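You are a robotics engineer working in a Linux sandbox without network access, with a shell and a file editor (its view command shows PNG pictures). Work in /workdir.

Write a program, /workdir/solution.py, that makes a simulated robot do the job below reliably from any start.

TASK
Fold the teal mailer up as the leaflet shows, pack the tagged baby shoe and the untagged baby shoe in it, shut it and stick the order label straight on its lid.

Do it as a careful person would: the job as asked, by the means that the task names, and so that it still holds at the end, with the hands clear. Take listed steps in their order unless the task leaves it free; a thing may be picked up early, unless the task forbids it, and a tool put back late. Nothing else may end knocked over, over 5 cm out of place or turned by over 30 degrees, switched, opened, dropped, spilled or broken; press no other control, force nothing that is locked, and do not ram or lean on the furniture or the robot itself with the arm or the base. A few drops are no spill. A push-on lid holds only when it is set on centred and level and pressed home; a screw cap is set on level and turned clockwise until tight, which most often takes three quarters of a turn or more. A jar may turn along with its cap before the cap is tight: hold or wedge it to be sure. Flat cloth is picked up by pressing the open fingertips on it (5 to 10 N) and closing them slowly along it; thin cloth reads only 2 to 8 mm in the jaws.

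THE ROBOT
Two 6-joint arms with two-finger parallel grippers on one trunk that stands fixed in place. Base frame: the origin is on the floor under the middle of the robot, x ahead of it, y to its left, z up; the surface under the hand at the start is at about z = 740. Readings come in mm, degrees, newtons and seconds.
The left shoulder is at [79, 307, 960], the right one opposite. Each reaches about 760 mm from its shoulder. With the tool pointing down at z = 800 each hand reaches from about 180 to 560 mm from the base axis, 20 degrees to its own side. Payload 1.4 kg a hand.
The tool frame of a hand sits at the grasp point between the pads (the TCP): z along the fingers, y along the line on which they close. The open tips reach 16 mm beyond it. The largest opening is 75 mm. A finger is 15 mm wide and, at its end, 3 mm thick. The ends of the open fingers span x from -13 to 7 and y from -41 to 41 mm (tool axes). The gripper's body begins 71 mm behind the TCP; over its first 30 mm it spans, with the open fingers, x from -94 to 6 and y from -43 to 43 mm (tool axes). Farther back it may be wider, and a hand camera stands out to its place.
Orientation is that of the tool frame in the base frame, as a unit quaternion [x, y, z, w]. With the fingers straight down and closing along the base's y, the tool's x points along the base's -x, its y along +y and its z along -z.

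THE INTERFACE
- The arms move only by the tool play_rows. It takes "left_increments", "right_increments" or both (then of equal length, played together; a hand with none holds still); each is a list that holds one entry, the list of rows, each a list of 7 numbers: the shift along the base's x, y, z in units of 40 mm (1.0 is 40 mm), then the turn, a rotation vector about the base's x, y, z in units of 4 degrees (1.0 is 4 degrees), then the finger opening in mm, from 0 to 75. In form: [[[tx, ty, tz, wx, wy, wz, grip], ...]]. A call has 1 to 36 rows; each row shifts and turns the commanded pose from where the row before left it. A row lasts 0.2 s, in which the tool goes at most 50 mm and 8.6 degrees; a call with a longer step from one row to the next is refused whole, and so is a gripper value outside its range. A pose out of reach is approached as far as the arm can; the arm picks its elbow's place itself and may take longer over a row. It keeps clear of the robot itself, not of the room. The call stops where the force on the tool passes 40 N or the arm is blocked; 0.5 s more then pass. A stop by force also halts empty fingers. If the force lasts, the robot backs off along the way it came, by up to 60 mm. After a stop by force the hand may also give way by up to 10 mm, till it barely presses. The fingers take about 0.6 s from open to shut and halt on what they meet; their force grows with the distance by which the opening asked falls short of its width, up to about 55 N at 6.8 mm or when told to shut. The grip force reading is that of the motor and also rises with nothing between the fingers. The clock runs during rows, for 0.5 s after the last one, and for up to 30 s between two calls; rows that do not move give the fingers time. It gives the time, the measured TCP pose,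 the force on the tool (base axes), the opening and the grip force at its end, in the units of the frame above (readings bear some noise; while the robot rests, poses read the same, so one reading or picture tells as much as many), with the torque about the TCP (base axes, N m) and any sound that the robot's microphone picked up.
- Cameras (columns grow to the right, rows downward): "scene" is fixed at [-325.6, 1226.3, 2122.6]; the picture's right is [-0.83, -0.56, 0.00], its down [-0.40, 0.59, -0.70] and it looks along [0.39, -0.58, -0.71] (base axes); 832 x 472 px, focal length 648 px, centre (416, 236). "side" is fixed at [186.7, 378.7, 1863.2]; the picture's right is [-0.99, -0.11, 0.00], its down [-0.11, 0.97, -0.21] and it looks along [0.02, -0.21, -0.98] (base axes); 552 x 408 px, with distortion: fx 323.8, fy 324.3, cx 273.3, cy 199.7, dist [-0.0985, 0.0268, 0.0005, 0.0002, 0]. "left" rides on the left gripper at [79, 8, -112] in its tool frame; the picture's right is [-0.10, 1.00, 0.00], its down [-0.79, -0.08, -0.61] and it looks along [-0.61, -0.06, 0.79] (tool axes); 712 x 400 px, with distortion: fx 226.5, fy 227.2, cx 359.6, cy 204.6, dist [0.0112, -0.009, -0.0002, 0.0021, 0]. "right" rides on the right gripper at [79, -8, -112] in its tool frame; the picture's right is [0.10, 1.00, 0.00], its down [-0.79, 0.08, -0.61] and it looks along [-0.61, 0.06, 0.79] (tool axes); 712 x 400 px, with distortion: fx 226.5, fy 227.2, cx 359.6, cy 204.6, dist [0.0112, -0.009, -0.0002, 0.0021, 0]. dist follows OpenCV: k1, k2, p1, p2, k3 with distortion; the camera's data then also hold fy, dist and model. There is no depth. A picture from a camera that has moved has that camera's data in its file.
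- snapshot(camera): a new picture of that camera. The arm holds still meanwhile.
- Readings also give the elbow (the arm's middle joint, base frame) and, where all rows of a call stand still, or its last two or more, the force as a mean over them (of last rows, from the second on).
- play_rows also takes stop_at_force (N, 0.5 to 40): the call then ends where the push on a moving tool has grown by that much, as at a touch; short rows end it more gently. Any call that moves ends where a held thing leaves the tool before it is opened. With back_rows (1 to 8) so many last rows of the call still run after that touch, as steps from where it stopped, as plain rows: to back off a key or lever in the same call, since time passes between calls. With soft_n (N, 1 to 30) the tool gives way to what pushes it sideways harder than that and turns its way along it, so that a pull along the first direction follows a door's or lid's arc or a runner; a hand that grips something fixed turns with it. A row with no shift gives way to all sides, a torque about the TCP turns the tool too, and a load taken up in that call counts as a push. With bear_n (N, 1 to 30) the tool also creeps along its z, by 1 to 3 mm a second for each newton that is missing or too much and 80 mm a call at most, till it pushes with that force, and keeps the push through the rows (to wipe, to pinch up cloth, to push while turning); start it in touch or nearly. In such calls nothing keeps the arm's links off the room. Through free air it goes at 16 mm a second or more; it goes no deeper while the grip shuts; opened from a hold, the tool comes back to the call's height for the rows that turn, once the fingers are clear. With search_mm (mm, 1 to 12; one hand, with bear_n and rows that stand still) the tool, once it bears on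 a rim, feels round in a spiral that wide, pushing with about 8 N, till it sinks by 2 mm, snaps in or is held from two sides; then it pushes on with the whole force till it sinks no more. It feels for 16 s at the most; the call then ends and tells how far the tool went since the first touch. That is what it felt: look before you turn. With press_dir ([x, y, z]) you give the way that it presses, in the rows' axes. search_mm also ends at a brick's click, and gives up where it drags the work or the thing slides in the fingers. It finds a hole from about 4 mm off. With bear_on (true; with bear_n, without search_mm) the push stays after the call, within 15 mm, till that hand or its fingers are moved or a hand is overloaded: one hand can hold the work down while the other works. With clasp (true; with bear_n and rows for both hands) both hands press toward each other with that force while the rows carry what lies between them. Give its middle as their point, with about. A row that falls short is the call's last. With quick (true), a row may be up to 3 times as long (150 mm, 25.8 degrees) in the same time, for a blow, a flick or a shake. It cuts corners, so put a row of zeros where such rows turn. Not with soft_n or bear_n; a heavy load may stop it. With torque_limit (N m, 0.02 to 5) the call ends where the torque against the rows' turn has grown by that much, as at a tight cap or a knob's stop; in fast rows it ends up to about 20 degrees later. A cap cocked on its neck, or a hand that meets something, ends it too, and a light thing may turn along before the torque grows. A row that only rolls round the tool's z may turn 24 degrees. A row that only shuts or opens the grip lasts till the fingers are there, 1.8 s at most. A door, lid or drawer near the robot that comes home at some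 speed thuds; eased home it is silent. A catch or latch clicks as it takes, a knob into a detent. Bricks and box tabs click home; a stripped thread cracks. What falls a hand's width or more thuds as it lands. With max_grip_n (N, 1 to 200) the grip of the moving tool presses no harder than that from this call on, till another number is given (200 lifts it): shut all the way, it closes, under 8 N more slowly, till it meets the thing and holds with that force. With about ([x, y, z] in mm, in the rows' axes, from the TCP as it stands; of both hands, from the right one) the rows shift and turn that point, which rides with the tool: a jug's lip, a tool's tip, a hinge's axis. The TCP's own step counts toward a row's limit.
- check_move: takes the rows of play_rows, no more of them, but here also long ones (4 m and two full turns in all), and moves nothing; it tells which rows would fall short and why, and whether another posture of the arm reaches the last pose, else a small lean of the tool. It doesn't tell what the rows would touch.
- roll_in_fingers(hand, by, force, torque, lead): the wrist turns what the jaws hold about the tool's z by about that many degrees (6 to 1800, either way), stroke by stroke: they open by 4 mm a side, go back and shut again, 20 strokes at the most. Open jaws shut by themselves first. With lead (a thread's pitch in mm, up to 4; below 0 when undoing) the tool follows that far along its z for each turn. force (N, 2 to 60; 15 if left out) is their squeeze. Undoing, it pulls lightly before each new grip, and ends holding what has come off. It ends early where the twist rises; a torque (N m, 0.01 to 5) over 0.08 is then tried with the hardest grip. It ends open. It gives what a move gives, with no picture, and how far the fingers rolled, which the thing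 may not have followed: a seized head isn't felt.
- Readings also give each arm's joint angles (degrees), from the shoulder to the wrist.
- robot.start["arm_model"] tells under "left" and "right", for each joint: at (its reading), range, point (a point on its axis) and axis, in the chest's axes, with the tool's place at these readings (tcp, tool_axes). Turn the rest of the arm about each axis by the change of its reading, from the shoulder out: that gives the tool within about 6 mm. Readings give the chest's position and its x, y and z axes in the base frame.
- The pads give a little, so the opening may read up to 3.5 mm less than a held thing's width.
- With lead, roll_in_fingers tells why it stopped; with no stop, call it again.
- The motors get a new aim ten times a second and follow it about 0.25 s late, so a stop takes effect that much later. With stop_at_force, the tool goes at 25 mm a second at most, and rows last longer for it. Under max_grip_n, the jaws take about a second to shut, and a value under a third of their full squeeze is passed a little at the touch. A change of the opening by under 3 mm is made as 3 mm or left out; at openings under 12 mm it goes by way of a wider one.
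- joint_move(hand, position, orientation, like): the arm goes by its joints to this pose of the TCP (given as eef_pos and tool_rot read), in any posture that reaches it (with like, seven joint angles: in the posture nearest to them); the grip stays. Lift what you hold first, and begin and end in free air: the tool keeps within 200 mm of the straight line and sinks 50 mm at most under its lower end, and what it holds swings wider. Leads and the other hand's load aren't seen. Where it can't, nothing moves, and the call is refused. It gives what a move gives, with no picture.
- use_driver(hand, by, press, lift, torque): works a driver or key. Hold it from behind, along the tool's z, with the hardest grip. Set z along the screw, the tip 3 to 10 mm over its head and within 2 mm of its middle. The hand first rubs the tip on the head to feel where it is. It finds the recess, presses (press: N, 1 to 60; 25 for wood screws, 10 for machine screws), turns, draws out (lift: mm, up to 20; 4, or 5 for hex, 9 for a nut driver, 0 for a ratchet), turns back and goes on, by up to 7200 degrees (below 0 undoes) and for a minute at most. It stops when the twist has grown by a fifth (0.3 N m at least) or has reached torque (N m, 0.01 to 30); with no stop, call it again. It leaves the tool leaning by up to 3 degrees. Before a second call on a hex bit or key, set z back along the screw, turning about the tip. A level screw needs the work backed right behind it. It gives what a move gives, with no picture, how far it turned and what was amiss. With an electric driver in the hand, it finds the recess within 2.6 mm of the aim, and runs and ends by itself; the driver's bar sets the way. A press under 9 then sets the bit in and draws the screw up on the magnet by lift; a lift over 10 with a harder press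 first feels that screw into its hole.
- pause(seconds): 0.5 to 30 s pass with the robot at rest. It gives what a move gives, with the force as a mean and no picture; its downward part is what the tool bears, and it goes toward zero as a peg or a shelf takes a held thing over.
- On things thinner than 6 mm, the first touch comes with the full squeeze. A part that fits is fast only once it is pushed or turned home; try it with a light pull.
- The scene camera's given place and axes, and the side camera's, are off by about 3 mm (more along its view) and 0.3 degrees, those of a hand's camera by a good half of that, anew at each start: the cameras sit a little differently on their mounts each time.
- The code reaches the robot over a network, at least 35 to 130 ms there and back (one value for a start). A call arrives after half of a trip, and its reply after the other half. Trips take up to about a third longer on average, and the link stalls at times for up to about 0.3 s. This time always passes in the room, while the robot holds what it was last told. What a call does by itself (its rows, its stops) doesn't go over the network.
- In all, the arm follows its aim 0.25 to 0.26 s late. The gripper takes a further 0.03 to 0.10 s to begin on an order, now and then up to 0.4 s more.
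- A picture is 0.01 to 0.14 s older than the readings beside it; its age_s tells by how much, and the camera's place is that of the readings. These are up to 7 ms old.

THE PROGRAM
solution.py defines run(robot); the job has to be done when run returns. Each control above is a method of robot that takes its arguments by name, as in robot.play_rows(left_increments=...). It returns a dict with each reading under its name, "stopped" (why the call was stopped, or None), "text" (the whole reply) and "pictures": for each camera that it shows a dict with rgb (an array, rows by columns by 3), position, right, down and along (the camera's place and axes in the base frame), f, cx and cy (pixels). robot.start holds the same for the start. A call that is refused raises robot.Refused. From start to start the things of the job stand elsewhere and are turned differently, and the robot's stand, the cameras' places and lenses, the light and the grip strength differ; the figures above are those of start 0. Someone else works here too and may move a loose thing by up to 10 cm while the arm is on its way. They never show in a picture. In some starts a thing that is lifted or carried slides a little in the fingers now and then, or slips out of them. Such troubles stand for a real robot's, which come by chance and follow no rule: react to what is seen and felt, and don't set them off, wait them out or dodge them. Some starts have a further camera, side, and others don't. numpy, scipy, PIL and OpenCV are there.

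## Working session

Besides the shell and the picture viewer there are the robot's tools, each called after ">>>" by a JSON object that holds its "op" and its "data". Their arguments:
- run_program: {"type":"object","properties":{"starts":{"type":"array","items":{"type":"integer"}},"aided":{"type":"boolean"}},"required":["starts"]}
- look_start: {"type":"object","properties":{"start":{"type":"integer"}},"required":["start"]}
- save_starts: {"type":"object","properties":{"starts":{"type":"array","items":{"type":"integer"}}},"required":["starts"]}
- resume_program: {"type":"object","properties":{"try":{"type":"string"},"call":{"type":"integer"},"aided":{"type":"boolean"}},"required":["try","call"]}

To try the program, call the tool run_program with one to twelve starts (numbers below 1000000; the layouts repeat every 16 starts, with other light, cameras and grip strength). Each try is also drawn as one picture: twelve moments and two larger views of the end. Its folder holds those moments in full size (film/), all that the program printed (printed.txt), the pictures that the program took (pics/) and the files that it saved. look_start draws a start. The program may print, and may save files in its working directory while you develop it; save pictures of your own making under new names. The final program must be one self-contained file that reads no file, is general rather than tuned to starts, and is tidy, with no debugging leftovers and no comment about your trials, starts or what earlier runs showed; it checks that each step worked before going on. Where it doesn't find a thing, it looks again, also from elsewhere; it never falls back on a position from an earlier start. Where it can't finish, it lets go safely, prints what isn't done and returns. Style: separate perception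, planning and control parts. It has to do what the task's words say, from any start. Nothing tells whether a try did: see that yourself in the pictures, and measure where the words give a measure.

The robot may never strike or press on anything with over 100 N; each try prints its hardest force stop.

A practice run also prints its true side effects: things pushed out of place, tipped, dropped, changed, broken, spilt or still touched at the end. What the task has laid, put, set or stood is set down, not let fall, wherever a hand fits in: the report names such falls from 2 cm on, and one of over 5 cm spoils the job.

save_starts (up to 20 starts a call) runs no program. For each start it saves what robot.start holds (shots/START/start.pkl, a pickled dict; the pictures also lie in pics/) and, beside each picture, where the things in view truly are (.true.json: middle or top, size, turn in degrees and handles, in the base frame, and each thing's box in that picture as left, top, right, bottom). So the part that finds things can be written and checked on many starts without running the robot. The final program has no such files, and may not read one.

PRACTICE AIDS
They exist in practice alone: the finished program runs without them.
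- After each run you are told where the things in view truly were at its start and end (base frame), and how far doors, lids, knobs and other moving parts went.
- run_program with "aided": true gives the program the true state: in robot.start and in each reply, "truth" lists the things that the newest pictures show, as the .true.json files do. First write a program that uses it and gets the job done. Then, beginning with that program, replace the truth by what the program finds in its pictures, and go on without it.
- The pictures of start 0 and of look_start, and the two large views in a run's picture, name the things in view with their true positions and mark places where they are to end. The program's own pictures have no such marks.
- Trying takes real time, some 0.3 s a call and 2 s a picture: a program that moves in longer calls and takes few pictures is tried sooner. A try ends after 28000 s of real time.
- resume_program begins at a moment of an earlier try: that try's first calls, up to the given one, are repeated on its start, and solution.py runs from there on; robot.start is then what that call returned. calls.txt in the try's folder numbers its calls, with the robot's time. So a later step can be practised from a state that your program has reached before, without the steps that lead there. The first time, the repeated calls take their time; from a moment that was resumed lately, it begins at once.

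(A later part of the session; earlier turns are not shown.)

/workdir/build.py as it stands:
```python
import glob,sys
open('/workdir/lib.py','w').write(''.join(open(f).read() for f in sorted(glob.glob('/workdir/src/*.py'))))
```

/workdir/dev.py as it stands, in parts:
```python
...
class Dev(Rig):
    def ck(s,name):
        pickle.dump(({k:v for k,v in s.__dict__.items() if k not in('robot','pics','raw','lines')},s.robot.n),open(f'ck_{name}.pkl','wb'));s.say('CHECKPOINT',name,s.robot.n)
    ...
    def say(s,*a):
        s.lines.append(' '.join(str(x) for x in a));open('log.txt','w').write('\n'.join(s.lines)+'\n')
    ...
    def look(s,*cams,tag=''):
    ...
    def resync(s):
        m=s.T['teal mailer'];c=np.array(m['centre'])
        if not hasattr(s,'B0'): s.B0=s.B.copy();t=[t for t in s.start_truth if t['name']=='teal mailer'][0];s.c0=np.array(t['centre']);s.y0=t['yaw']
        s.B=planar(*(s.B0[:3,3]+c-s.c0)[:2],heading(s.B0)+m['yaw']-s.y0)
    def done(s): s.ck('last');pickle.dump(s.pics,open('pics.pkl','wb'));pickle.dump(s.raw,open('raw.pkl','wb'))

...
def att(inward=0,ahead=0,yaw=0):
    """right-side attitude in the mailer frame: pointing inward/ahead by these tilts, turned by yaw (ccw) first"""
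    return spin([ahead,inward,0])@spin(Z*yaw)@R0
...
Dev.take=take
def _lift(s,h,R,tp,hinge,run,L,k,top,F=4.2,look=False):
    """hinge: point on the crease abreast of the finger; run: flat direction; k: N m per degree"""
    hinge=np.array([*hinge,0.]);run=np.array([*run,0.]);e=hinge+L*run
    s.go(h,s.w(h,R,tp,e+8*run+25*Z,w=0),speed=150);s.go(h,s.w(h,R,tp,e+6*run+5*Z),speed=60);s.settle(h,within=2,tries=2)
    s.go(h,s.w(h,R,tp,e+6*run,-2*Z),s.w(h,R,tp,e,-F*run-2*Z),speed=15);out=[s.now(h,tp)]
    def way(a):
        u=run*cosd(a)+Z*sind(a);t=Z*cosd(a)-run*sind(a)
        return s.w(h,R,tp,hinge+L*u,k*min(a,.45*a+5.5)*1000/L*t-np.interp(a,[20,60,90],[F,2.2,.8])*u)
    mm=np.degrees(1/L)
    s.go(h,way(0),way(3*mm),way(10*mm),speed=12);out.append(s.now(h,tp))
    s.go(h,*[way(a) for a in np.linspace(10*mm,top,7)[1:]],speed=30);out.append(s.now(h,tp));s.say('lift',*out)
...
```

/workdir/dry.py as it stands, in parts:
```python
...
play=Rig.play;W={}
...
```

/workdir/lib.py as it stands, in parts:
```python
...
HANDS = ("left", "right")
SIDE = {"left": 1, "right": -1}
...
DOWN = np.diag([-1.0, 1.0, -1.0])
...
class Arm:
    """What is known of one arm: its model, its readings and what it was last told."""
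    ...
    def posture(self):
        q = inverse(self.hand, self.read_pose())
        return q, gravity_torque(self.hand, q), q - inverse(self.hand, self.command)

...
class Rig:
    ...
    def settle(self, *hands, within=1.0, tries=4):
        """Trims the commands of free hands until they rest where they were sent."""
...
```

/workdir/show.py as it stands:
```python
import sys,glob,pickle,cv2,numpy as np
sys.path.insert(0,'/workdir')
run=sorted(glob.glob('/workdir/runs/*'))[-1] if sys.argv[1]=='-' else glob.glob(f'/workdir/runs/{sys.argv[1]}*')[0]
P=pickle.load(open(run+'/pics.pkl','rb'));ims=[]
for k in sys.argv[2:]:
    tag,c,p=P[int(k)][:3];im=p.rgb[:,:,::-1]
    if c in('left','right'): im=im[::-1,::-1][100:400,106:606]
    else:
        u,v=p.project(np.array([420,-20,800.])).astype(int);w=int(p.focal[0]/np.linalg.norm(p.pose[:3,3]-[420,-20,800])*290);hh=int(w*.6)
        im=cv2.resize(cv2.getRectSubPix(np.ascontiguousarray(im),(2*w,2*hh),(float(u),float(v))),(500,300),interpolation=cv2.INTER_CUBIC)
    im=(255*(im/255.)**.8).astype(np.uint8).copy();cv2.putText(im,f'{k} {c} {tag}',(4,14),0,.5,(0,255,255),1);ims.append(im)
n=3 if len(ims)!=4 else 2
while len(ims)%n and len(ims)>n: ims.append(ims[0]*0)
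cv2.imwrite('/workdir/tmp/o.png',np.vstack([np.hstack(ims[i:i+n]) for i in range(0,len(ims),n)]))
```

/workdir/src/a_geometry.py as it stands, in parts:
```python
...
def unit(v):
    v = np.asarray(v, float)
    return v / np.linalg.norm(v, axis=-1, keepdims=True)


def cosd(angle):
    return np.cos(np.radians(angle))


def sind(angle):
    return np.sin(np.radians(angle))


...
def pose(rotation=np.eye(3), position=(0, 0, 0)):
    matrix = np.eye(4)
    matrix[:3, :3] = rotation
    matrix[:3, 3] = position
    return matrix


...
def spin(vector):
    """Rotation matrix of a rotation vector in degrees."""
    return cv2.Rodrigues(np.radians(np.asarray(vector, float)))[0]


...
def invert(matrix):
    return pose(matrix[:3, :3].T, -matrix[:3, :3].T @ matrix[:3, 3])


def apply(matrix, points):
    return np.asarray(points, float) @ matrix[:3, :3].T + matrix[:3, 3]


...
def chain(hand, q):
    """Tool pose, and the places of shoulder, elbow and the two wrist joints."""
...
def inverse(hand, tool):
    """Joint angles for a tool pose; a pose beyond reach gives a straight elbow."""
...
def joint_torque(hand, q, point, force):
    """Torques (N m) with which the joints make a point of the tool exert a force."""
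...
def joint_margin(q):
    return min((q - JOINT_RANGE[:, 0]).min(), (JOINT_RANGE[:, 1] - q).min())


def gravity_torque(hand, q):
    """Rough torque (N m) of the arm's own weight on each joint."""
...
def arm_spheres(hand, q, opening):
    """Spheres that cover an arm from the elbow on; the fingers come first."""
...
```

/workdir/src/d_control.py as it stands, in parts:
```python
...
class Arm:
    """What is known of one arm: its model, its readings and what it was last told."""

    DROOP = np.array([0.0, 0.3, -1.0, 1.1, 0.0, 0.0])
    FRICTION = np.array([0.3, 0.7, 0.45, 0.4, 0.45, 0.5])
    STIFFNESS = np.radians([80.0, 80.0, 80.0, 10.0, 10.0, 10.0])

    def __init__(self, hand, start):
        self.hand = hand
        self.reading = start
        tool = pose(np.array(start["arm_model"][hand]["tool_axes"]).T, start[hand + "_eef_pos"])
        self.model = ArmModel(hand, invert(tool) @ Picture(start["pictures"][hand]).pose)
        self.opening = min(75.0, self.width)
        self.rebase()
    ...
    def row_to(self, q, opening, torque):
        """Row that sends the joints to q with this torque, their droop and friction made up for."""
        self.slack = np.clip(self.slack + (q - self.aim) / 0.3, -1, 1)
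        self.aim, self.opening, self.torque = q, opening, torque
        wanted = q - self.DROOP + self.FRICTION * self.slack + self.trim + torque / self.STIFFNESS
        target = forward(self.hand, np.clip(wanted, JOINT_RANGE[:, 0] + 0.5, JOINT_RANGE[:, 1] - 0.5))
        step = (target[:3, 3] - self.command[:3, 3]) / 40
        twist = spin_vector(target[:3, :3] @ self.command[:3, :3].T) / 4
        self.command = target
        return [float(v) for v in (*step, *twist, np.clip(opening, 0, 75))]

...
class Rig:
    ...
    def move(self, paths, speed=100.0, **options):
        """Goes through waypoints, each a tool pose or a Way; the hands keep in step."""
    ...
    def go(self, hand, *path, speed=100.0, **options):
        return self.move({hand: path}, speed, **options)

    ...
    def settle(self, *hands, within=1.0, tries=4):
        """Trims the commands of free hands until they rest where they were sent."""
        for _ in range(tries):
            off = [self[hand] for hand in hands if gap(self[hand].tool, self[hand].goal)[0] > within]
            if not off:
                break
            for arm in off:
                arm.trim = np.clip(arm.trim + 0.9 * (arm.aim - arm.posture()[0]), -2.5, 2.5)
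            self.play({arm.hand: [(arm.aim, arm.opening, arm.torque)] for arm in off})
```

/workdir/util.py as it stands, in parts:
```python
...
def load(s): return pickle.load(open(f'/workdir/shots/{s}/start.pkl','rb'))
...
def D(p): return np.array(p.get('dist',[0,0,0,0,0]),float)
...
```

View /workdir/tmp/o.png

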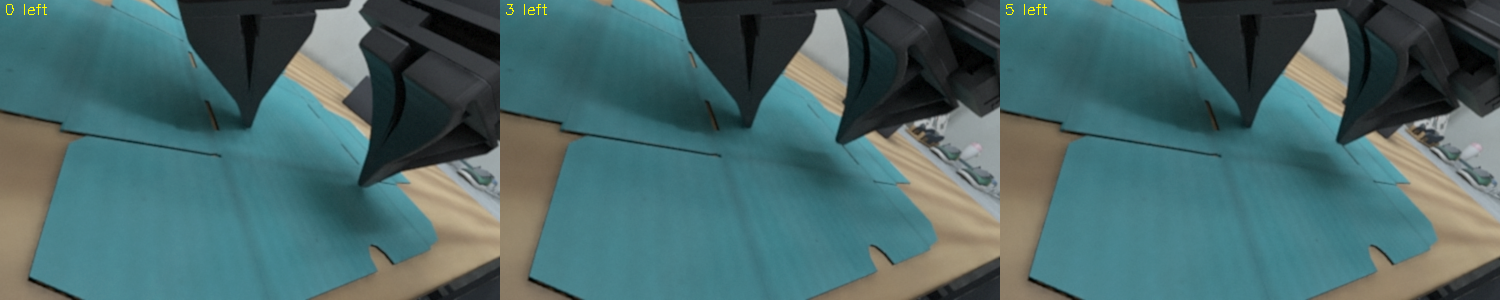

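```bash
cd /workdir
cat > solution.py <<'E'
import sys
sys.path.insert(0,'/workdir')
from dev import *
def run(robot):
    r=Dev(robot,None)
    Arm.DROOP=np.zeros(6);Arm.FRICTION=np.zeros(6)
    rng=np.random.default_rng(1);D=[]
    def track(h,q1,w,step):
        q0=r[h].aim;return [(q0+(q1-q0)*t,w,np.zeros(6)) for t in np.linspace(0,1,step+1)[1:]]
    for n in range(30):
        Q={};w=rng.choice([0,75])
        for h in HANDS:
            while True:
                T=pose(spin([rng.uniform(-50,50),rng.uniform(-50,10),0])@spin(Z*rng.uniform(-100,100))@DOWN,[rng.uniform(280,540),SIDE[h]*rng.uniform(150,330),rng.uniform(880,960)])
                q=inverse(h,T);S=arm_spheres(h,q,75)
                if joint_margin(q)>10 and ((S[:,1]*SIDE[h]-S[:,3]).min()>15) and (S[:,2]-S[:,3]).min()>860 and (S[:-7,0]-S[:-7,3]).min()>190 and (S[:,0]+S[:,3]).max()<590 and np.abs(q-r[h].aim).max()<75: Q[h]=q;break
        k=int(max(np.abs(Q[h]-r[h].aim).max() for h in HANDS)/3.2)+2
        r.play({h:track(h,Q[h],w,k) for h in HANDS})
        sg=rng.choice([-1,1],6)
        for j,s in enumerate((1,-1)):
            tr={h:(track(h,Q[h]-3*s*sg,w,2) if j==0 else [])  for h in HANDS}
            for h in HANDS: tr[h]+=[(Q[h]+s*sg*d,w,np.zeros(6)) for d in (-1.5,0,1.5,2.5)]
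            r.play(tr)
            for h in HANDS: D.append((h,n,s*sg,w,r[h].posture()[0],r[h].posture()[2],r[h].force,r[h].reading[h+'_torque']))
    pickle.dump(D,open('servo.pkl','wb'))
E
python3 dry.py 2>&1 | tail -3
```

```text
dry: time 351 {}
```

>>> {"op": "run_program", "data": {"starts": [3,6,8], "aided": true}}

```text
start 3: the program ran to its end; ended at 230 s after 90 calls; force stops 0; side effects: none; picture: runs/023_start3/film.png
truly, at the start (base frame, mm): teal mailer middle [431.0, -43.0, 741.0], turned -87.0 degrees; tagged baby shoe middle [430.0, 258.0, 761.0], turned 87.0 degrees; teal mailer inside top [435.0, -43.0, 742.0], turned -87.0 degrees; untagged baby shoe middle [610.0, 205.0, 761.0], turned -59.0 degrees; order label middle [542.0, -427.0, 815.0], turned -55.0 degrees; teal mailer right front ear middle [347.0, -159.0, 741.0], turned to -0.0 degrees (shut 90.0, open 0.0); teal mailer left front ear middle [335.0, 63.0, 741.0], turned to -0.0 degrees (shut 90.0, open 0.0); teal mailer right wall top middle [439.0, -189.0, 741.0], turned to 0.0 degrees (shut 90.0, open 0.0); teal mailer right outer wall middle [437.0, -158.0, 741.0], turned to 0.0 degrees (shut 90.0, open 0.0); teal mailer right inner wall middle [440.0, -220.0, 741.0], turned to 0.0 degrees (shut 90.0, open 0.0); teal mailer left wall top middle [423.0, 103.0, 741.0], turned to 0.0 degrees (shut 90.0, open 0.0); teal mailer left inner wall middle [421.0, 134.0, 741.0], turned to 0.0 degrees (shut 90.0, open 0.0); teal mailer left outer wall middle [425.0, 72.0, 741.0], turned to 0.0 degrees (shut 90.0, open 0.0); teal mailer front wall middle [340.0, -48.0, 741.0], turned to 0.0 degrees (shut 90.0, open 0.0); teal mailer right back ear middle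 [526.0, -149.0, 741.0], turned to 0.0 degrees (shut 90.0, open 0.0); teal mailer left back ear middle [514.0, 73.0, 741.0], turned to 0.0 degrees (shut 90.0, open 0.0)
truly, at the end (base frame, mm): teal mailer middle [431.0, -43.0, 741.0], turned -87.0 degrees; tagged baby shoe middle [430.0, 258.0, 761.0], turned 87.0 degrees; teal mailer inside top [435.0, -43.0, 742.0], turned -87.0 degrees; untagged baby shoe middle [610.0, 205.0, 761.0], turned -59.0 degrees; order label middle [542.0, -427.0, 815.0], turned -55.0 degrees; teal mailer left inner wall middle [421.0, 134.0, 741.0], turned to 0.0 degrees (shut 90.0, open 0.0); teal mailer left wall top middle [423.0, 103.0, 741.0], turned to 0.0 degrees (shut 90.0, open 0.0); teal mailer right back ear middle [526.0, -149.0, 741.0], turned to 0.0 degrees (shut 90.0, open 0.0); teal mailer left outer wall middle [425.0, 72.0, 741.0], turned to 0.0 degrees (shut 90.0, open 0.0); teal mailer left front ear middle [335.0, 63.0, 741.0], turned to -0.0 degrees (shut 90.0, open 0.0); teal mailer right wall top middle [439.0, -189.0, 741.0], turned to 0.0 degrees (shut 90.0, open 0.0); teal mailer right outer wall middle [437.0, -158.0, 741.0], turned to 0.0 degrees (shut 90.0, open 0.0); teal mailer right inner wall middle [440.0, -220.0, 741.0], turned to 0.0 degrees (shut 90.0, open 0.0); teal mailer right lid wing middle [619.0, -132.0, 741.0], turned to 0.0 degrees (shut 90.0, open 0.0); teal mailer left back ear middle [514.0, 73.0, 741.0], turned to 0.0 degrees (shut 90.0, open 0.0); teal mailer back wall middle [522.0, -38.0, 741.0], turned to -0.0 degrees (shut 90.0, open 0.0)
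truly, parts that move: teal mailer right front ear turns from 90 (shut) to 0 (open) degrees: -0 at the start, -0 to -0 on the way, -0 at the end; teal mailer left front ear turns from 90 (shut) to 0 (open) degrees: -0 at the start, -0 to -0 on the way, -0 at the end; teal mailer right wall top turns from 90 (shut) to 0 (open) degrees: 0 at the start, 0 to 0 on the way, 0 at the end; teal mailer right outer wall turns from 90 (shut) to 0 (open) degrees: 0 at the start, 0 to 0 on the way, 0 at the end; teal mailer right inner wall turns from 90 (shut) to 0 (open) degrees: 0 at the start, 0 to 0 on the way, 0 at the end; teal mailer left wall top turns from 90 (shut) to 0 (open) degrees: 0 at the start, 0 to 0 on the way, 0 at the end; teal mailer left inner wall turns from 90 (shut) to 0 (open) degrees: 0 at the start, 0 to 0 on the way, 0 at the end; teal mailer left outer wall turns from 90 (shut) to 0 (open) degrees: 0 at the start, 0 to 0 on the way, 0 at the end

start 6: the program ran to its end; ended at 226 s after 90 calls; force stops 0; side effects: none; picture: runs/023_start6/film.png
truly, at the start (base frame, mm): teal mailer middle [483.0, 19.0, 741.0], turned 179.0 degrees; tagged baby shoe middle [423.0, 213.0, 761.0], turned -116.0 degrees; teal mailer inside top [483.0, 15.0, 742.0], turned 179.0 degrees; untagged baby shoe middle [612.0, 318.0, 761.0], turned -127.0 degrees; order label middle [549.0, -369.0, 815.0], turned -115.0 degrees; teal mailer right lid wing middle [382.0, -163.0, 741.0], turned to 0.0 degrees (shut 90.0, open 0.0); teal mailer right back ear middle [371.0, -69.0, 741.0], turned to 0.0 degrees (shut 90.0, open 0.0); teal mailer right inner wall middle [306.0, 21.0, 741.0], turned to 0.0 degrees (shut 90.0, open 0.0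); teal mailer right wall top middle [337.0, 21.0, 741.0], turned to 0.0 degrees (shut 90.0, open 0.0); teal mailer right outer wall middle [368.0, 20.0, 741.0], turned to -0.0 degrees (shut 90.0, open 0.0); teal mailer lid middle [481.0, -161.0, 741.0], turned to 0.0 degrees (shut 90.0, open 0.0); teal mailer back wall middle [482.0, -72.0, 741.0], turned to -0.0 degrees (shut 90.0, open 0.0); teal mailer tuck flap middle [481.0, -248.0, 741.0], turned to -0.0 degrees (shut 90.0, open 0.0); teal mailer right front ear middle [373.0, 110.0, 741.0], turned to -0.0 degrees (shut 90.0, open 0.0); teal mailer left lid wing middle [581.0, -165.0, 741.0], turned to 0.0 degrees (shut 90.0, open 0.0); teal mailer left back ear middle [593.0, -71.0, 741.0], turned to 0.0 degrees (shut 90.0, open 0.0)
truly, at the end (base frame, mm): teal mailer middle [483.0, 19.0, 741.0], turned 179.0 degrees; tagged baby shoe middle [423.0, 213.0, 761.0], turned -116.0 degrees; teal mailer inside top [483.0, 15.0, 742.0], turned 179.0 degrees; untagged baby shoe middle [612.0, 318.0, 761.0], turned -127.0 degrees; order label middle [549.0, -369.0, 815.0], turned -115.0 degrees; teal mailer right front ear middle [373.0, 110.0, 741.0], turned to -0.0 degrees (shut 90.0, open 0.0); teal mailer front wall middle [484.0, 110.0, 741.0], turned to 0.0 degrees (shut 90.0, open 0.0); teal mailer lid middle [481.0, -161.0, 741.0], turned to 0.0 degrees (shut 90.0, open 0.0); teal mailer left lid wing middle [581.0, -165.0, 741.0], turned to 0.0 degrees (shut 90.0, open 0.0); teal mailer tuck flap middle [481.0, -248.0, 741.0], turned to -0.0 degrees (shut 90.0, open 0.0); teal mailer right outer wall middle [368.0, 20.0, 741.0], turned to -0.0 degrees (shut 90.0, open 0.0); teal mailer back wall middle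 [482.0, -72.0, 741.0], turned to -0.0 degrees (shut 90.0, open 0.0); teal mailer right wall top middle [337.0, 21.0, 741.0], turned to 0.0 degrees (shut 90.0, open 0.0); teal mailer left back ear middle [593.0, -71.0, 741.0], turned to 0.0 degrees (shut 90.0, open 0.0); teal mailer right inner wall middle [306.0, 21.0, 741.0], turned to 0.0 degrees (shut 90.0, open 0.0); teal mailer right lid wing middle [382.0, -163.0, 741.0], turned to 0.0 degrees (shut 90.0, open 0.0)
truly, parts that move: teal mailer right lid wing turns from 90 (shut) to 0 (open) degrees: 0 at the start, 0 to 0 on the way, 0 at the end; teal mailer right back ear turns from 90 (shut) to 0 (open) degrees: 0 at the start, 0 to 0 on the way, 0 at the end; teal mailer right inner wall turns from 90 (shut) to 0 (open) degrees: 0 at the start, 0 to 0 on the way, 0 at the end; teal mailer right wall top turns from 90 (shut) to 0 (open) degrees: 0 at the start, 0 to 0 on the way, 0 at the end; teal mailer right outer wall turns from 90 (shut) to 0 (open) degrees: -0 at the start, -0 to -0 on the way, -0 at the end; teal mailer lid turns from 90 (shut) to 0 (open) degrees: 0 at the start, 0 to 0 on the way, 0 at the end; teal mailer back wall turns from 90 (shut) to 0 (open) degrees: -0 at the start, -0 to -0 on the way, -0 at the end; teal mailer tuck flap turns from 90 (shut) to 0 (open) degrees: -0 at the start, -0 to -0 on the way, -0 at the end

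start 8: the program ran to its end; ended at 231 s after 90 calls; force stops 0; side effects: none; picture: runs/023_start8/film.png
truly, at the start (base frame, mm): teal mailer middle [482.0, 32.0, 741.0], turned -59.0 degrees; tagged baby shoe middle [656.0, 234.0, 762.0], turned -101.0 degrees; teal mailer inside top [485.0, 34.0, 742.0], turned -59.0 degrees; untagged baby shoe middle [458.0, 330.0, 761.0], turned -96.0 degrees; order label middle [488.0, -315.0, 815.0], turned -90.0 degrees; teal mailer front wall middle [405.0, -15.0, 741.0], turned to 0.0 degrees (shut 90.0, open 0.0); teal mailer right front ear middle [463.0, -109.0, 741.0], turned to -0.0 degrees (shut 90.0, open 0.0); teal mailer left front ear middle [348.0, 81.0, 741.0], turned to 0.0 degrees (shut 90.0, open 0.0); teal mailer right outer wall middle [542.0, -66.0, 741.0], turned to -0.0 degrees (shut 90.0, open 0.0); teal mailer right wall top middle [558.0, -93.0, 741.0], turned to -0.0 degrees (shut 90.0, open 0.0); teal mailer right inner wall middle [574.0, -119.0, 741.0], turned to -0.0 degrees (shut 90.0, open 0.0); teal mailer left outer wall middle [422.0, 131.0, 741.0], turned to 0.0 degrees (shut 90.0, open 0.0); label feeder middle [529.0, -314.0, 777.0], turned -90.0 degrees; teal mailer left wall top middle [406.0, 157.0, 741.0], turned to -0.0 degrees (shut 90.0, open 0.0); teal mailer left inner wall middle [390.0, 184.0, 741.0], turned to -0.0 degrees (shut 90.0, open 0.0); teal mailer back wall middle [560.0, 79.0, 741.0], turned to 0.0 degrees (shut 90.0, open 0.0)
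truly, at the end (base frame, mm): teal mailer middle [482.0, 32.0, 741.0], turned -59.0 degrees; tagged baby shoe middle [656.0, 234.0, 762.0], turned -101.0 degrees; teal mailer inside top [485.0, 34.0, 742.0], turned -59.0 degrees; untagged baby shoe middle [458.0, 330.0, 761.0], turned -96.0 degrees; order label middle [488.0, -315.0, 815.0], turned -90.0 degrees; teal mailer left inner wall middle [390.0, 184.0, 741.0], turned to -0.0 degrees (shut 90.0, open 0.0); teal mailer left wall top middle [406.0, 157.0, 741.0], turned to -0.0 degrees (shut 90.0, open 0.0); teal mailer left outer wall middle [422.0, 131.0, 741.0], turned to 0.0 degrees (shut 90.0, open 0.0); teal mailer left back ear middle [501.0, 174.0, 741.0], turned to 0.0 degrees (shut 90.0, open 0.0); teal mailer left front ear middle [348.0, 81.0, 741.0], turned to 0.0 degrees (shut 90.0, open 0.0); label feeder middle [529.0, -314.0, 777.0], turned -90.0 degrees; teal mailer right inner wall middle [574.0, -119.0, 741.0], turned to -0.0 degrees (shut 90.0, open 0.0); teal mailer right wall top middle [558.0, -93.0, 741.0], turned to -0.0 degrees (shut 90.0, open 0.0); teal mailer right front ear middle [463.0, -109.0, 741.0], turned to -0.0 degrees (shut 90.0, open 0.0); teal mailer right outer wall middle [542.0, -66.0, 741.0], turned to -0.0 degrees (shut 90.0, open 0.0); teal mailer back wall middle [560.0, 79.0, 741.0], turned to 0.0 degrees (shut 90.0, open 0.0)
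truly, parts that move: teal mailer front wall turns from 90 (shut) to 0 (open) degrees: 0 at the start, 0 to 0 on the way, 0 at the end; teal mailer right front ear turns from 90 (shut) to 0 (open) degrees: -0 at the start, -0 to -0 on the way, -0 at the end; teal mailer left front ear turns from 90 (shut) to 0 (open) degrees: 0 at the start, 0 to 0 on the way, 0 at the end; teal mailer right outer wall turns from 90 (shut) to 0 (open) degrees: -0 at the start, -0 to -0 on the way, -0 at the end; teal mailer right wall top turns from 90 (shut) to 0 (open) degrees: -0 at the start, -0 to -0 on the way, -0 at the end; teal mailer right inner wall turns from 90 (shut) to 0 (open) degrees: -0 at the start, -0 to -0 on the way, -0 at the end; teal mailer left outer wall turns from 90 (shut) to 0 (open) degrees: 0 at the start, 0 to 0 on the way, 0 at the end; teal mailer left wall top turns from 90 (shut) to 0 (open) degrees: -0 at the start, -0 to -0 on the way, -0 at the end
```

```bash
cd /workdir; ls -la --time-style=full-iso runs/02[345]*/servo.pkl
```

```text
-rw-r--r-- 1 agent agent 40291 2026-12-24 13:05:19.880162410 +0000 runs/023_start3/servo.pkl
-rw-r--r-- 1 agent agent 40291 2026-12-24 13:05:01.843052165 +0000 runs/023_start6/servo.pkl
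-rw-r--r-- 1 agent agent 40291 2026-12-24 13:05:12.991657494 +0000 runs/023_start8/servo.pkl
```

```bash
cd /workdir; cat > tmp/servo.py <<'E'
import sys;sys.path.insert(0,'/workdir')
from dev import *
np.set_printoptions(precision=2)
def feats(h,q):
    T,J=chain(h,q);g=np.array([0,0,-9.81])
    iT=invert(T);F=[]
    for p in ([-44,0,-166],):F.append(joint_torque(h,q,np.array(p,float),g))
    for e in np.eye(3): F.append(joint_torque(h,q,np.array([-44,0,-166])+100*e*(1,SIDE[h],1),g)-F[0])
    t=joint_torque(h,q,apply(iT,J[2]),g);t[3:]=0;F.append(t)
    t=joint_torque(h,q,apply(iT,J[1]),g);t[2:]=0;F.append(t)
    t=joint_torque(h,q,apply(iT,J[3]+50*np.cross(spin(Z*-SIDE[h]*q[0])[:,1],unit(J[2]-J[3]))),g)-F[0];t[4:]=0;F.append(t)
    return np.array(F).T
for s in (3,6,8):
  D=pickle.load(open(f'runs/023_start{s}/servo.pkl','rb'))
  for h in HANDS:
    d=[x for x in D if x[0]==h];a,b=d[0::2],d[1::2]
    mean=np.array([(x[5]+y[5])/2 for x,y in zip(a,b)]);fr=np.array([-(x[5]-y[5])/2*x[2] for x,y in zip(a,b)]);Q=[(x[4]+y[4])/2 for x,y in zip(a,b)]
    A=np.array([feats(h,q)/Arm.STIFFNESS[:,None] for q in Q]);A=np.concatenate([A,np.tile(np.eye(6),(len(A),1,1))],2)
    th=np.linalg.lstsq(A.reshape(-1,A.shape[2]),mean.ravel(),rcond=None)[0]
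    G=np.abs([gravity_torque(h,q) for q in Q])
    c=[np.polyfit(G[:,j],fr[:,j],1) if G[:,j].std()>0 else np.array([0,fr[:,j].mean()]) for j in range(6)]
    print(s,h,'droop',mean.mean(0),'sd',mean.std(0),'res',(mean-A@th).std(0),'th',th)
    print('   fric',fr.mean(0),'sd',fr.std(0),'slope',np.array(c)[:,0],'res',np.array([(fr[:,j]-np.polyval(c[j],G[:,j])).std() for j in range(6)]))
E
python3 tmp/servo.py
```

```text
3 left droop [ 0.   -0.04  0.16 -0.02  0.01 -0.02] sd [0.07 0.12 0.18 0.18 0.13 0.12] res [0.07 0.12 0.18 0.16 0.13 0.12] th [-0.02  0.01  0.01  0.02 -0.09  0.11  0.13  0.    0.11  0.32 -0.3   0.04 -0.03]
   fric [0.26 0.62 0.51 0.44 0.54 0.36] sd [0.09 0.13 0.14 0.15 0.14 0.12] slope [0.   0.05 0.05 0.11 0.56 0.  ] res [0.09 0.08 0.14 0.14 0.12 0.12]
3 right droop [ 0.11  0.09  0.16 -0.03  0.1   0.12] sd [0.09 0.1  0.15 0.19 0.14 0.13] res [0.09 0.1  0.15 0.18 0.12 0.15] th [-0.07 -0.01 -0.    0.03  0.01  0.1  -0.09  0.11  0.19  0.29  0.2   0.06  0.12]
   fric [0.34 0.64 0.47 0.47 0.57 0.45] sd [0.06 0.13 0.15 0.19 0.1  0.08] slope [0.   0.05 0.08 0.3  0.31 0.  ] res [0.06 0.09 0.15 0.16 0.09 0.08]
6 left droop [-0.04  0.1   0.16 -0.11  0.01  0.02] sd [0.1  0.14 0.2  0.19 0.12 0.15] res [0.1  0.15 0.2  0.18 0.11 0.15] th [-0.03  0.02  0.    0.    0.33 -0.35 -0.18 -0.04 -0.33 -0.29  0.44  0.03  0.03]
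   fric [0.3  0.66 0.58 0.35 0.5  0.34] sd [0.09 0.14 0.17 0.19 0.15 0.12] slope [0.   0.05 0.06 0.19 0.33 0.  ] res [0.09 0.11 0.17 0.18 0.14 0.12]
6 right droop [-0.08 -0.15  0.36 -0.12 -0.07  0.  ] sd [0.09 0.2  0.21 0.16 0.14 0.14] res [0.09 0.19 0.22 0.14 0.11 0.14] th [-0.04  0.02  0.01  0.03  0.02 -0.1   0.16 -0.08 -0.12  0.34 -0.44 -0.07 -0.  ]
   fric [0.27 0.64 0.47 0.45 0.45 0.41] sd [0.09 0.16 0.19 0.22 0.12 0.11] slope [0.   0.06 0.07 0.19 0.32 0.  ] res [0.09 0.12 0.19 0.2  0.11 0.11]
8 left droop [-0.04  0.19 -0.07  0.03  0.14 -0.1 ] sd [0.09 0.13 0.2  0.2  0.1  0.13] res [0.09 0.12 0.2  0.19 0.09 0.13] th [ 0.05 -0.   -0.    0.01 -0.   -0.17  0.19 -0.04  0.1  -0.21 -0.53  0.12 -0.1 ]
   fric [0.31 0.65 0.46 0.49 0.48 0.37] sd [0.07 0.13 0.14 0.17 0.11 0.15] slope [0.   0.05 0.08 0.15 0.31 0.  ] res [0.07 0.11 0.13 0.16 0.1  0.15]
8 right droop [-0.08 -0.04  0.23  0.02 -0.04 -0.06] sd [0.07 0.12 0.14 0.16 0.12 0.1 ] res [0.07 0.12 0.14 0.14 0.11 0.11] th [ 0.06 -0.01  0.    0.01 -0.15  0.17  0.19 -0.08  0.01  0.32 -0.56 -0.04 -0.07]
   fric [0.27 0.72 0.47 0.43 0.44 0.38] sd [0.08 0.13 0.13 0.12 0.17 0.09] slope [0.   0.06 0.04 0.09 1.02 0.  ] res [0.08 0.09 0.13 0.12 0.11 0.09]
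```

```bash
cd /workdir; python3 - <<'E'
s=open('src/d_control.py').read()
s=s.replace('''    DROOP = np.array([0.0, 0.3, -1.0, 1.1, 0.0, 0.0])
    FRICTION = np.array([0.3, 0.7, 0.45, 0.4, 0.45, 0.5])
''','''    FRICTION = np.array([0.3, 0.4, 0.35, 0.38, 0.44, 0.38])
    FRICTION_PER_LOAD = np.array([0.04, 0.055, 0.06, 0.15, 0.25, 0.15])
''')
s=s.replace('''their droop and friction made up for."""
        self.slack = np.clip(self.slack + (q - self.aim) / 0.3, -1, 1)
        self.aim, self.opening, self.torque = q, opening, torque
        wanted = q - self.DROOP + self.FRICTION * self.slack + self.trim + torque / self.STIFFNESS
''','''their friction made up for."""
        self.slack = np.clip(self.slack + (q - self.aim) / 0.2, -1, 1)
        self.trim = self.trim * np.exp(-np.abs(q - self.aim) / 8)
        self.aim, self.opening, self.torque = q, opening, torque
        friction = self.FRICTION + self.FRICTION_PER_LOAD * np.abs(torque - gravity_torque(self.hand, q))
        wanted = q + friction * self.slack + self.trim + torque / self.STIFFNESS
''')
s=s.replace('''                arm.trim = np.clip(arm.trim + 0.9 * (arm.aim - arm.posture()[0]), -2.5, 2.5)
''','''                error = arm.aim - arm.posture()[0]
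                behind = error * arm.slack > 0
                arm.trim = np.clip(arm.trim + np.where(behind, 0.9, 0.3) * error, -2.0, 2.0)
                arm.slack = np.where(np.abs(error) > 0.12, np.sign(error), arm.slack)
''')
open('src/d_control.py','w').write(s)
E
python3 build.py
cat > solution.py <<'E'
import sys
sys.path.insert(0,'/workdir')
from dev import *
def run(robot):
    r=Dev(robot)
    try: exp(r)
    finally: r.done()
def lift(s,h,R,tp,hinge,run,L,k,key,F,v,down,top=15):
    hinge=np.array([*hinge,0.]);run=np.array([*run,0.]);e=hinge+L*run
    s.go(h,s.w(h,R,tp,e+7*run+15*Z,w=0),speed=150);s.go(h,s.w(h,R,tp,e+5*run+4*Z),speed=60);out=f'{s.now(h,tp)-e-5*run-4*Z}'
    s.go(h,s.w(h,R,tp,e+5*run,-down*Z),speed=30);out+=f' z0 {s.now(h,tp)[2]}'
    s.go(h,s.w(h,R,tp,e,-(F+down*.6)*run-down*Z),speed=20);p=s.now(h,tp)-hinge;r0=p@run;out+=f' r0 {r0:.1f} z {p[2]}'
    def way(a):
        u=run*cosd(a)+Z*sind(a);t=Z*cosd(a)-run*sind(a)
        return s.w(h,R,tp,hinge+L*u,k*min(a,.45*a+5.5)*1000/L*t-F*u)
    for n in range(3):
        s.go(h,*([way(0),way(7),way(top)] if n==0 else [way(7),way(top)]),speed=v);q=s.now(h,tp)-hinge
        if np.hypot(q@run,q[2])<L-7: out+=' X';break
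        if n==0: s.look(h);s.lines.pop();out+=f" tip {np.degrees(np.arctan2(q[2],q@run)):.1f} true {s.ang.get(key)}"
        out+=' +'
    p=s.now(h,tp);s.go(h,s.w(h,R,tp,p),s.w(h,R,tp,e+8*run+Z*18),speed=80)
    s.look(h);s.lines.pop();s.resync()
    return f'{out} rest {s.ang.get(key)}'
def exp(r):
    h='right';H=att(40,15,10)
    r.move({'left':[r.w('left',H,[0,0,16],[55,-10,120],w=0)],h:[r.w(h,att(0,0,90),[0,0,16],[60,-130,100],w=0)]},speed=200)
    r.press('left',H,[55,-10],22);r.say('holder',r.now('left',[0,0,16]));r.ck('held')
    T=[(-2,3.5,25,5),(-2,4.5,25,5),(0,4,25,7),(-5,4,25,5),(-2,4,50,4),(-2,4,15,5)]
    for th,F,v,d in T: r.say('F',th,F,v,d,lift(r,h,spin(X*th)@att(0,0,90),[0,3,16],[45,-62],[0,-1],58.1,.003,'F',F,v,d,14))
    r.go(h,r.w(h,att(0,20),[0,0,16],[150,0,60]))
    for th,F,v,d in T: r.say('Rbe',th,F,v,d,lift(r,h,att(th,20),[3,3,16],[83.3,84],[1,0],57.5,.001,'Rbe',F,v,d,14))
E
python3 dry.py 2>&1 | tail -3
```

```text
dry: time 82 {}
```

>>> {"op": "run_program", "data": {"starts": [3], "aided": true}}

```text
start 3: the program ran to its end; ended at 136 s after 119 calls; force stops 0; side effects: mailer is still touched; picture: runs/024_start3/film.png
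truly, at the start (base frame, mm): teal mailer middle [431.0, -43.0, 741.0], turned -87.0 degrees; tagged baby shoe middle [430.0, 258.0, 761.0], turned 87.0 degrees; teal mailer inside top [435.0, -43.0, 742.0], turned -87.0 degrees; untagged baby shoe middle [610.0, 205.0, 761.0], turned -59.0 degrees; order label middle [542.0, -427.0, 815.0], turned -55.0 degrees; teal mailer right front ear middle [347.0, -159.0, 741.0], turned to -0.0 degrees (shut 90.0, open 0.0); teal mailer left front ear middle [335.0, 63.0, 741.0], turned to -0.0 degrees (shut 90.0, open 0.0); teal mailer right wall top middle [439.0, -189.0, 741.0], turned to 0.0 degrees (shut 90.0, open 0.0); teal mailer right outer wall middle [437.0, -158.0, 741.0], turned to 0.0 degrees (shut 90.0, open 0.0); teal mailer right inner wall middle [440.0, -220.0, 741.0], turned to 0.0 degrees (shut 90.0, open 0.0); teal mailer left wall top middle [423.0, 103.0, 741.0], turned to 0.0 degrees (shut 90.0, open 0.0); teal mailer left inner wall middle [421.0, 134.0, 741.0], turned to 0.0 degrees (shut 90.0, open 0.0); teal mailer left outer wall middle [425.0, 72.0, 741.0], turned to 0.0 degrees (shut 90.0, open 0.0); teal mailer front wall middle [340.0, -48.0, 741.0], turned to 0.0 degrees (shut 90.0, open 0.0); teal mailer right back ear middle [526.0, -149.0, 741.0], turned to 0.0 degrees (shut 90.0, open 0.0); teal mailer left back ear middle [514.0, 73.0, 741.0], turned to 0.0 degrees (shut 90.0, open 0.0)
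truly, at the end (base frame, mm): teal mailer middle [437.0, -43.0, 741.0], turned -84.0 degrees; tagged baby shoe middle [430.0, 258.0, 761.0], turned 87.0 degrees; teal mailer inside top [441.0, -42.0, 742.0], turned -84.0 degrees; untagged baby shoe middle [610.0, 205.0, 761.0], turned -59.0 degrees; order label middle [542.0, -427.0, 815.0], turned -55.0 degrees; teal mailer right back ear middle [538.0, -144.0, 741.0], turned to -0.0 degrees (shut 90.0, open 0.0); teal mailer left outer wall middle [425.0, 72.0, 741.0], turned to 0.0 degrees (shut 90.0, open 0.0); teal mailer left wall top middle [422.0, 103.0, 741.0], turned to -0.0 degrees (shut 90.0, open 0.0); teal mailer right wall top middle [453.0, -188.0, 741.0], turned to -0.1 degrees (shut 90.0, open 0.0); teal mailer left front ear middle [337.0, 58.0, 741.0], turned to 0.0 degrees (shut 90.0, open 0.0); teal mailer right inner wall middle [456.0, -219.0, 741.0], turned to -0.1 degrees (shut 90.0, open 0.0); teal mailer right outer wall middle [449.0, -157.0, 741.0], turned to 0.3 degrees (shut 90.0, open 0.0); teal mailer front wall middle [347.0, -52.0, 741.0], turned to 0.0 degrees (shut 90.0, open 0.0); teal mailer left inner wall middle [419.0, 134.0, 741.0], turned to -0.0 degrees (shut 90.0, open 0.0); teal mailer left back ear middle [515.0, 77.0, 741.0], turned to 0.0 degrees (shut 90.0, open 0.0); teal mailer right lid wing middle [630.0, -122.0, 741.0], turned to 0.1 degrees (shut 90.0, open 0.0)
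truly, parts that move: teal mailer right front ear turns from 90 (shut) to 0 (open) degrees: -0 at the start, -0 to -0 on the way, 0 at the end; teal mailer left front ear turns from 90 (shut) to 0 (open) degrees: -0 at the start, -0 to -0 on the way, 0 at the end; teal mailer right wall top turns from 90 (shut) to 0 (open) degrees: 0 at the start, -0.1 to 0 on the way, -0.1 at the end; teal mailer right outer wall turns from 90 (shut) to 0 (open) degrees: 0 at the start, 0 to 0.3 on the way, 0.3 at the end; teal mailer right inner wall turns from 90 (shut) to 0 (open) degrees: 0 at the start, -0.1 to 0 on the way, -0.1 at the end; teal mailer left wall top turns from 90 (shut) to 0 (open) degrees: 0 at the start, 0 to 0 on the way, -0 at the end; teal mailer left inner wall turns from 90 (shut) to 0 (open) degrees: 0 at the start, 0 to 0 on the way, -0 at the end; teal mailer left outer wall turns from 90 (shut) to 0 (open) degrees: 0 at the start, 0 to 0 on the way, 0 at the end
```

```bash
cd /workdir; cat $(ls -d runs/* | tail -1)/log.txt
```

```text
holder [ 60.2 -18.1  -0.5]
CHECKPOINT held 6
F -2 3.5 25 5 [ 0.  -1.2 -1.2] z0 0.7 r0 39.6 z 1.4 X rest 0.0
F -2 4.5 25 5 [ 3.4 -6.1 -2.4] z0 -0.9 r0 61.7 z -0.6 tip 10.1 true 10.2 + + + rest 0.0
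F 0 4 25 7 [ 1.6 -0.2 -0.9] z0 -1.5 r0 62.4 z -0.6 tip 9.2 true 9.9 + X rest 0.0
F -5 4 25 5 [-0.8  1.9 -0.7] z0 1.0 r0 33.4 z 1.0 X rest 0.0
F -2 4 50 4 [ 1.9 -0.3 -1.3] z0 -0.8 r0 62.0 z -0.4 tip 10.5 true 10.9 + X rest 0.2
F -2 4 15 5 [ 4.7 -2.9 -1.1] z0 -1.2 r0 62.8 z -0.3 tip 10.5 true 10.9 + + + rest 0.0
Rbe -2 3.5 25 5 [ 0.6  0.2 -1.2] z0 -0.7 r0 55.0 z -0.6 tip 10.9 true 9.9 + + + rest -0.0
Rbe -2 4.5 25 5 [ 1.6 -1.8 -3. ] z0 -1.0 r0 53.8 z -0.5 tip 10.7 true 9.2 + + + rest -0.0
Rbe 0 4 25 7 [ 1.4 -0.4 -1.8] z0 -1.2 r0 54.9 z -1.0 tip 10.1 true 9.2 + + + rest -0.0
Rbe -5 4 25 5 [ 1.3  0.2 -0.9] z0 -0.8 r0 55.1 z -0.8 tip 10.7 true 9.6 + + + rest 0.2
Rbe -2 4 50 4 [0.9 0.  1.3] z0 -0.6 r0 55.2 z -0.3 tip 7.8 true 6.9 + + + rest -0.0
Rbe -2 4 15 5 [ 1.6 -2.3 -1.9] z0 -0.6 r0 54.3 z -0.3 tip 10.0 true 8.7 + + + rest -0.0
CHECKPOINT last 119
```

```bash
cd /workdir; python3 - <<'E'
s=open('dev.py').read()
i=s.index('def _lift')
s=s[:i]+'''def _lift(s,h,R,tp,hinge,run,L,k,top,F=4.2,down=5,v=25):
    """hinge: point on the crease abreast of the finger; run: flat direction; k: N m per degree"""
    hinge=np.array([*hinge,0.]);run=np.array([*run,0.]);e=hinge+L*run
    s.go(h,s.w(h,R,tp,e+9*run+25*Z,w=0),speed=150);s.go(h,s.w(h,R,tp,e+7*run+4*Z),speed=60)
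    s.go(h,s.w(h,R,tp,e+7*run,-down*Z),speed=30);out=[s.now(h,tp)]
    s.go(h,s.w(h,R,tp,e,-(F+down*.6)*run-down*Z),speed=20);out.append(s.now(h,tp))
    def way(a):
        u=run*cosd(a)+Z*sind(a);t=Z*cosd(a)-run*sind(a)
        return s.w(h,R,tp,hinge+(L-1)*u,k*min(a,.45*a+5.5)*1000/L*t-np.interp(a,[20,60,90],[F,2.2,.8])*u)
    s.go(h,way(0),*[way(a) for a in np.linspace(0,top,int(top*L/57.3/9)+1)[1:]],speed=v);out.append(s.now(h,tp));s.say('lift',*out)
Dev.lift=_lift
'''
open('dev.py','w').write(s)
E
cat > solution.py <<'E'
import sys
sys.path.insert(0,'/workdir')
from dev import *
def run(robot):
    r=Dev(robot)
    try: exp(r)
    finally: r.done()
def exp(r):
    h='right';H=att(35,15,10);R=att(-2,20);tp=[3,3,16]
    r.move({'left':[r.w('left',H,[0,0,16],[50,-25,120],w=0)],h:[r.w(h,R,tp,[148,84,80],w=0)]},speed=200)
    r.press('left',H,[50,-25],22);r.say('holder',r.now('left',[0,0,16]));r.ck('held')
    r.lift(h,R,tp,[83.3,84],[1,0],57.5,.001,52);r.look(h)
    r.go(h,r.w(h,R,tp,[135,84,42]),r.w(h,R,tp,[160,84,30]),speed=60);r.look(h);r.ck('ear')
    tp=[0,-37.5,16]
    def RS(t,ps,ro): return spin(Y*(t-70))@spin(X*ro)@att(70)@spin(Y*-ps)
    R=RS(69,30,0)
    r.go(h,r.w(h,att(35),tp,[170,90,70],w=75),r.w(h,R,tp,[150,95,30]),speed=150)
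    r.go(h,r.w(h,R,tp,[148,98,6]),speed=40);r.settle(h,within=1.5,tries=2);r.say(r.now(h,tp));r.look(h)
    r.go(h,r.w(h,R,tp,[98,102,3],[0,0,-.5]),speed=40);r.say(r.now(h,tp));r.look(h)
    r.go(h,r.w(h,R,tp,[92,102,10],[0,0,.7]),r.w(h,R,tp,[70,101,12],[-1,0,1]),speed=25);r.say(r.now(h,tp));r.look(h,'scene');r.ck('under')
    for a,t,ps,ro in((30,69,30,0),(50,69,30,0),(70,68,25,10),(88,68,18,25)):
        r.go(h,r.w(h,RS(t,ps,ro),tp,[70,62+40*cosd(a),40*sind(a)],3*min(a,.45*a+5.5)/40*np.array([0,-sind(a),cosd(a)])),speed=30);r.say(a,r.now(h,tp));r.look(h)
    r.look('scene','left');r.ck('up')
E
python3 dry.py 2>&1 | tail -3
```

```text
dry: time 23 {}
```

>>> {"op": "run_program", "data": {"starts": [3], "aided": true}}

```text
start 3: the program ran to its end; ended at 35 s after 32 calls; force stops 0; side effects: mailer is still touched; picture: runs/025_start3/film.png
truly, at the start (base frame, mm): teal mailer middle [431.0, -43.0, 741.0], turned -87.0 degrees; tagged baby shoe middle [430.0, 258.0, 761.0], turned 87.0 degrees; teal mailer inside top [435.0, -43.0, 742.0], turned -87.0 degrees; untagged baby shoe middle [610.0, 205.0, 761.0], turned -59.0 degrees; order label middle [542.0, -427.0, 815.0], turned -55.0 degrees; teal mailer right front ear middle [347.0, -159.0, 741.0], turned to -0.0 degrees (shut 90.0, open 0.0); teal mailer left front ear middle [335.0, 63.0, 741.0], turned to -0.0 degrees (shut 90.0, open 0.0); teal mailer right wall top middle [439.0, -189.0, 741.0], turned to 0.0 degrees (shut 90.0, open 0.0); teal mailer right outer wall middle [437.0, -158.0, 741.0], turned to 0.0 degrees (shut 90.0, open 0.0); teal mailer right inner wall middle [440.0, -220.0, 741.0], turned to 0.0 degrees (shut 90.0, open 0.0); teal mailer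 left wall top middle [423.0, 103.0, 741.0], turned to 0.0 degrees (shut 90.0, open 0.0); teal mailer left inner wall middle [421.0, 134.0, 741.0], turned to 0.0 degrees (shut 90.0, open 0.0); teal mailer left outer wall middle [425.0, 72.0, 741.0], turned to 0.0 degrees (shut 90.0, open 0.0); teal mailer front wall middle [340.0, -48.0, 741.0], turned to 0.0 degrees (shut 90.0, open 0.0); teal mailer right back ear middle [526.0, -149.0, 741.0], turned to 0.0 degrees (shut 90.0, open 0.0); teal mailer left back ear middle [514.0, 73.0, 741.0], turned to 0.0 degrees (shut 90.0, open 0.0)
truly, at the end (base frame, mm): teal mailer middle [431.0, -43.0, 741.0], turned -86.0 degrees; tagged baby shoe middle [430.0, 258.0, 761.0], turned 87.0 degrees; teal mailer inside top [435.0, -42.0, 742.0], turned -86.0 degrees; untagged baby shoe middle [610.0, 205.0, 761.0], turned -59.0 degrees; order label middle [542.0, -427.0, 815.0], turned -55.0 degrees; teal mailer left outer wall middle [424.0, 72.0, 741.0], turned to 0.0 degrees (shut 90.0, open 0.0); teal mailer left front ear middle [335.0, 63.0, 741.0], turned to 0.0 degrees (shut 90.0, open 0.0); teal mailer front wall middle [341.0, -48.0, 741.0], turned to 0.1 degrees (shut 90.0, open 0.0); teal mailer right outer wall middle [439.0, -157.0, 741.0], turned to 0.2 degrees (shut 90.0, open 0.0); teal mailer left wall top middle [422.0, 103.0, 741.0], turned to -0.0 degrees (shut 90.0, open 0.0); teal mailer right back ear middle [528.0, -148.0, 741.0], turned to -0.0 degrees (shut 90.0, open 0.0); teal mailer right wall top middle [441.0, -189.0, 741.0], turned to -0.0 degrees (shut 90.0, open 0.0); teal mailer back wall middle [522.0, -37.0, 741.0], turned to -0.0 degrees (shut 90.0, open 0.0); teal mailer left inner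 wall middle [420.0, 134.0, 741.0], turned to -0.0 degrees (shut 90.0, open 0.0); teal mailer left back ear middle [514.0, 74.0, 741.0], turned to 0.0 degrees (shut 90.0, open 0.0); teal mailer right inner wall middle [443.0, -219.0, 741.0], turned to -0.0 degrees (shut 90.0, open 0.0)
truly, parts that move: teal mailer right front ear turns from 90 (shut) to 0 (open) degrees: -0 at the start, -0 to -0 on the way, -0 at the end; teal mailer left front ear turns from 90 (shut) to 0 (open) degrees: -0 at the start, -0 to -0 on the way, 0 at the end; teal mailer right wall top turns from 90 (shut) to 0 (open) degrees: 0 at the start, 0 to 0 on the way, -0 at the end; teal mailer right outer wall turns from 90 (shut) to 0 (open) degrees: 0 at the start, 0 to 0.2 on the way, 0.2 at the end; teal mailer right inner wall turns from 90 (shut) to 0 (open) degrees: 0 at the start, 0 to 0 on the way, -0 at the end; teal mailer left wall top turns from 90 (shut) to 0 (open) degrees: 0 at the start, 0 to 0 on the way, -0 at the end; teal mailer left inner wall turns from 90 (shut) to 0 (open) degrees: 0 at the start, 0 to 0 on the way, -0 at the end; teal mailer left outer wall turns from 90 (shut) to 0 (open) degrees: 0 at the start, 0 to 0 on the way, 0 at the end
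```

```bash
cd /workdir; cat $(ls -d runs/* | tail -1)/log.txt; python3 show.py - 2 3 4 9 10 11
```

```text
holder [ 53.3 -29.9  -0.1]
CHECKPOINT held 5
lift [146.4  79.9  -0.9] [137.3  79.7  -0.5] [107.6  78.9  38.4]
LOOK 0  [431.0, -43.0, 741.0] -87.0 tilt 0 {}
LOOK 1  [431.0, -43.0, 741.0] -87.0 tilt 0 {}
CHECKPOINT ear 13
[148.8  99.1   5.7]
LOOK 2  [431.0, -43.0, 741.0] -87.0 tilt 0 {}
[102.7 104.5   3.7]
LOOK 3  [431.0, -42.0, 741.0] -86.0 tilt 0 {}
[ 67.2 100.8  17.5]
LOOK 4  [431.0, -42.0, 741.0] -86.0 tilt 0 {}
CHECKPOINT under 22
30 [67.1 96.9 25. ]
LOOK 6  [431.0, -42.0, 741.0] -86.0 tilt 0 {}
50 [67.3 85.2 32.5]
LOOK 7  [431.0, -42.0, 741.0] -86.0 tilt 0 {}
70 [63.  61.5 34.4]
LOOK 8  [431.0, -43.0, 741.0] -86.0 tilt 0 {}
88 [62.  41.7 33.3]
LOOK 9  [431.0, -43.0, 741.0] -86.0 tilt 0 {}
LOOK 10  [431.0, -43.0, 741.0] -86.0 tilt 0 {}
CHECKPOINT up 32
CHECKPOINT last 32
```

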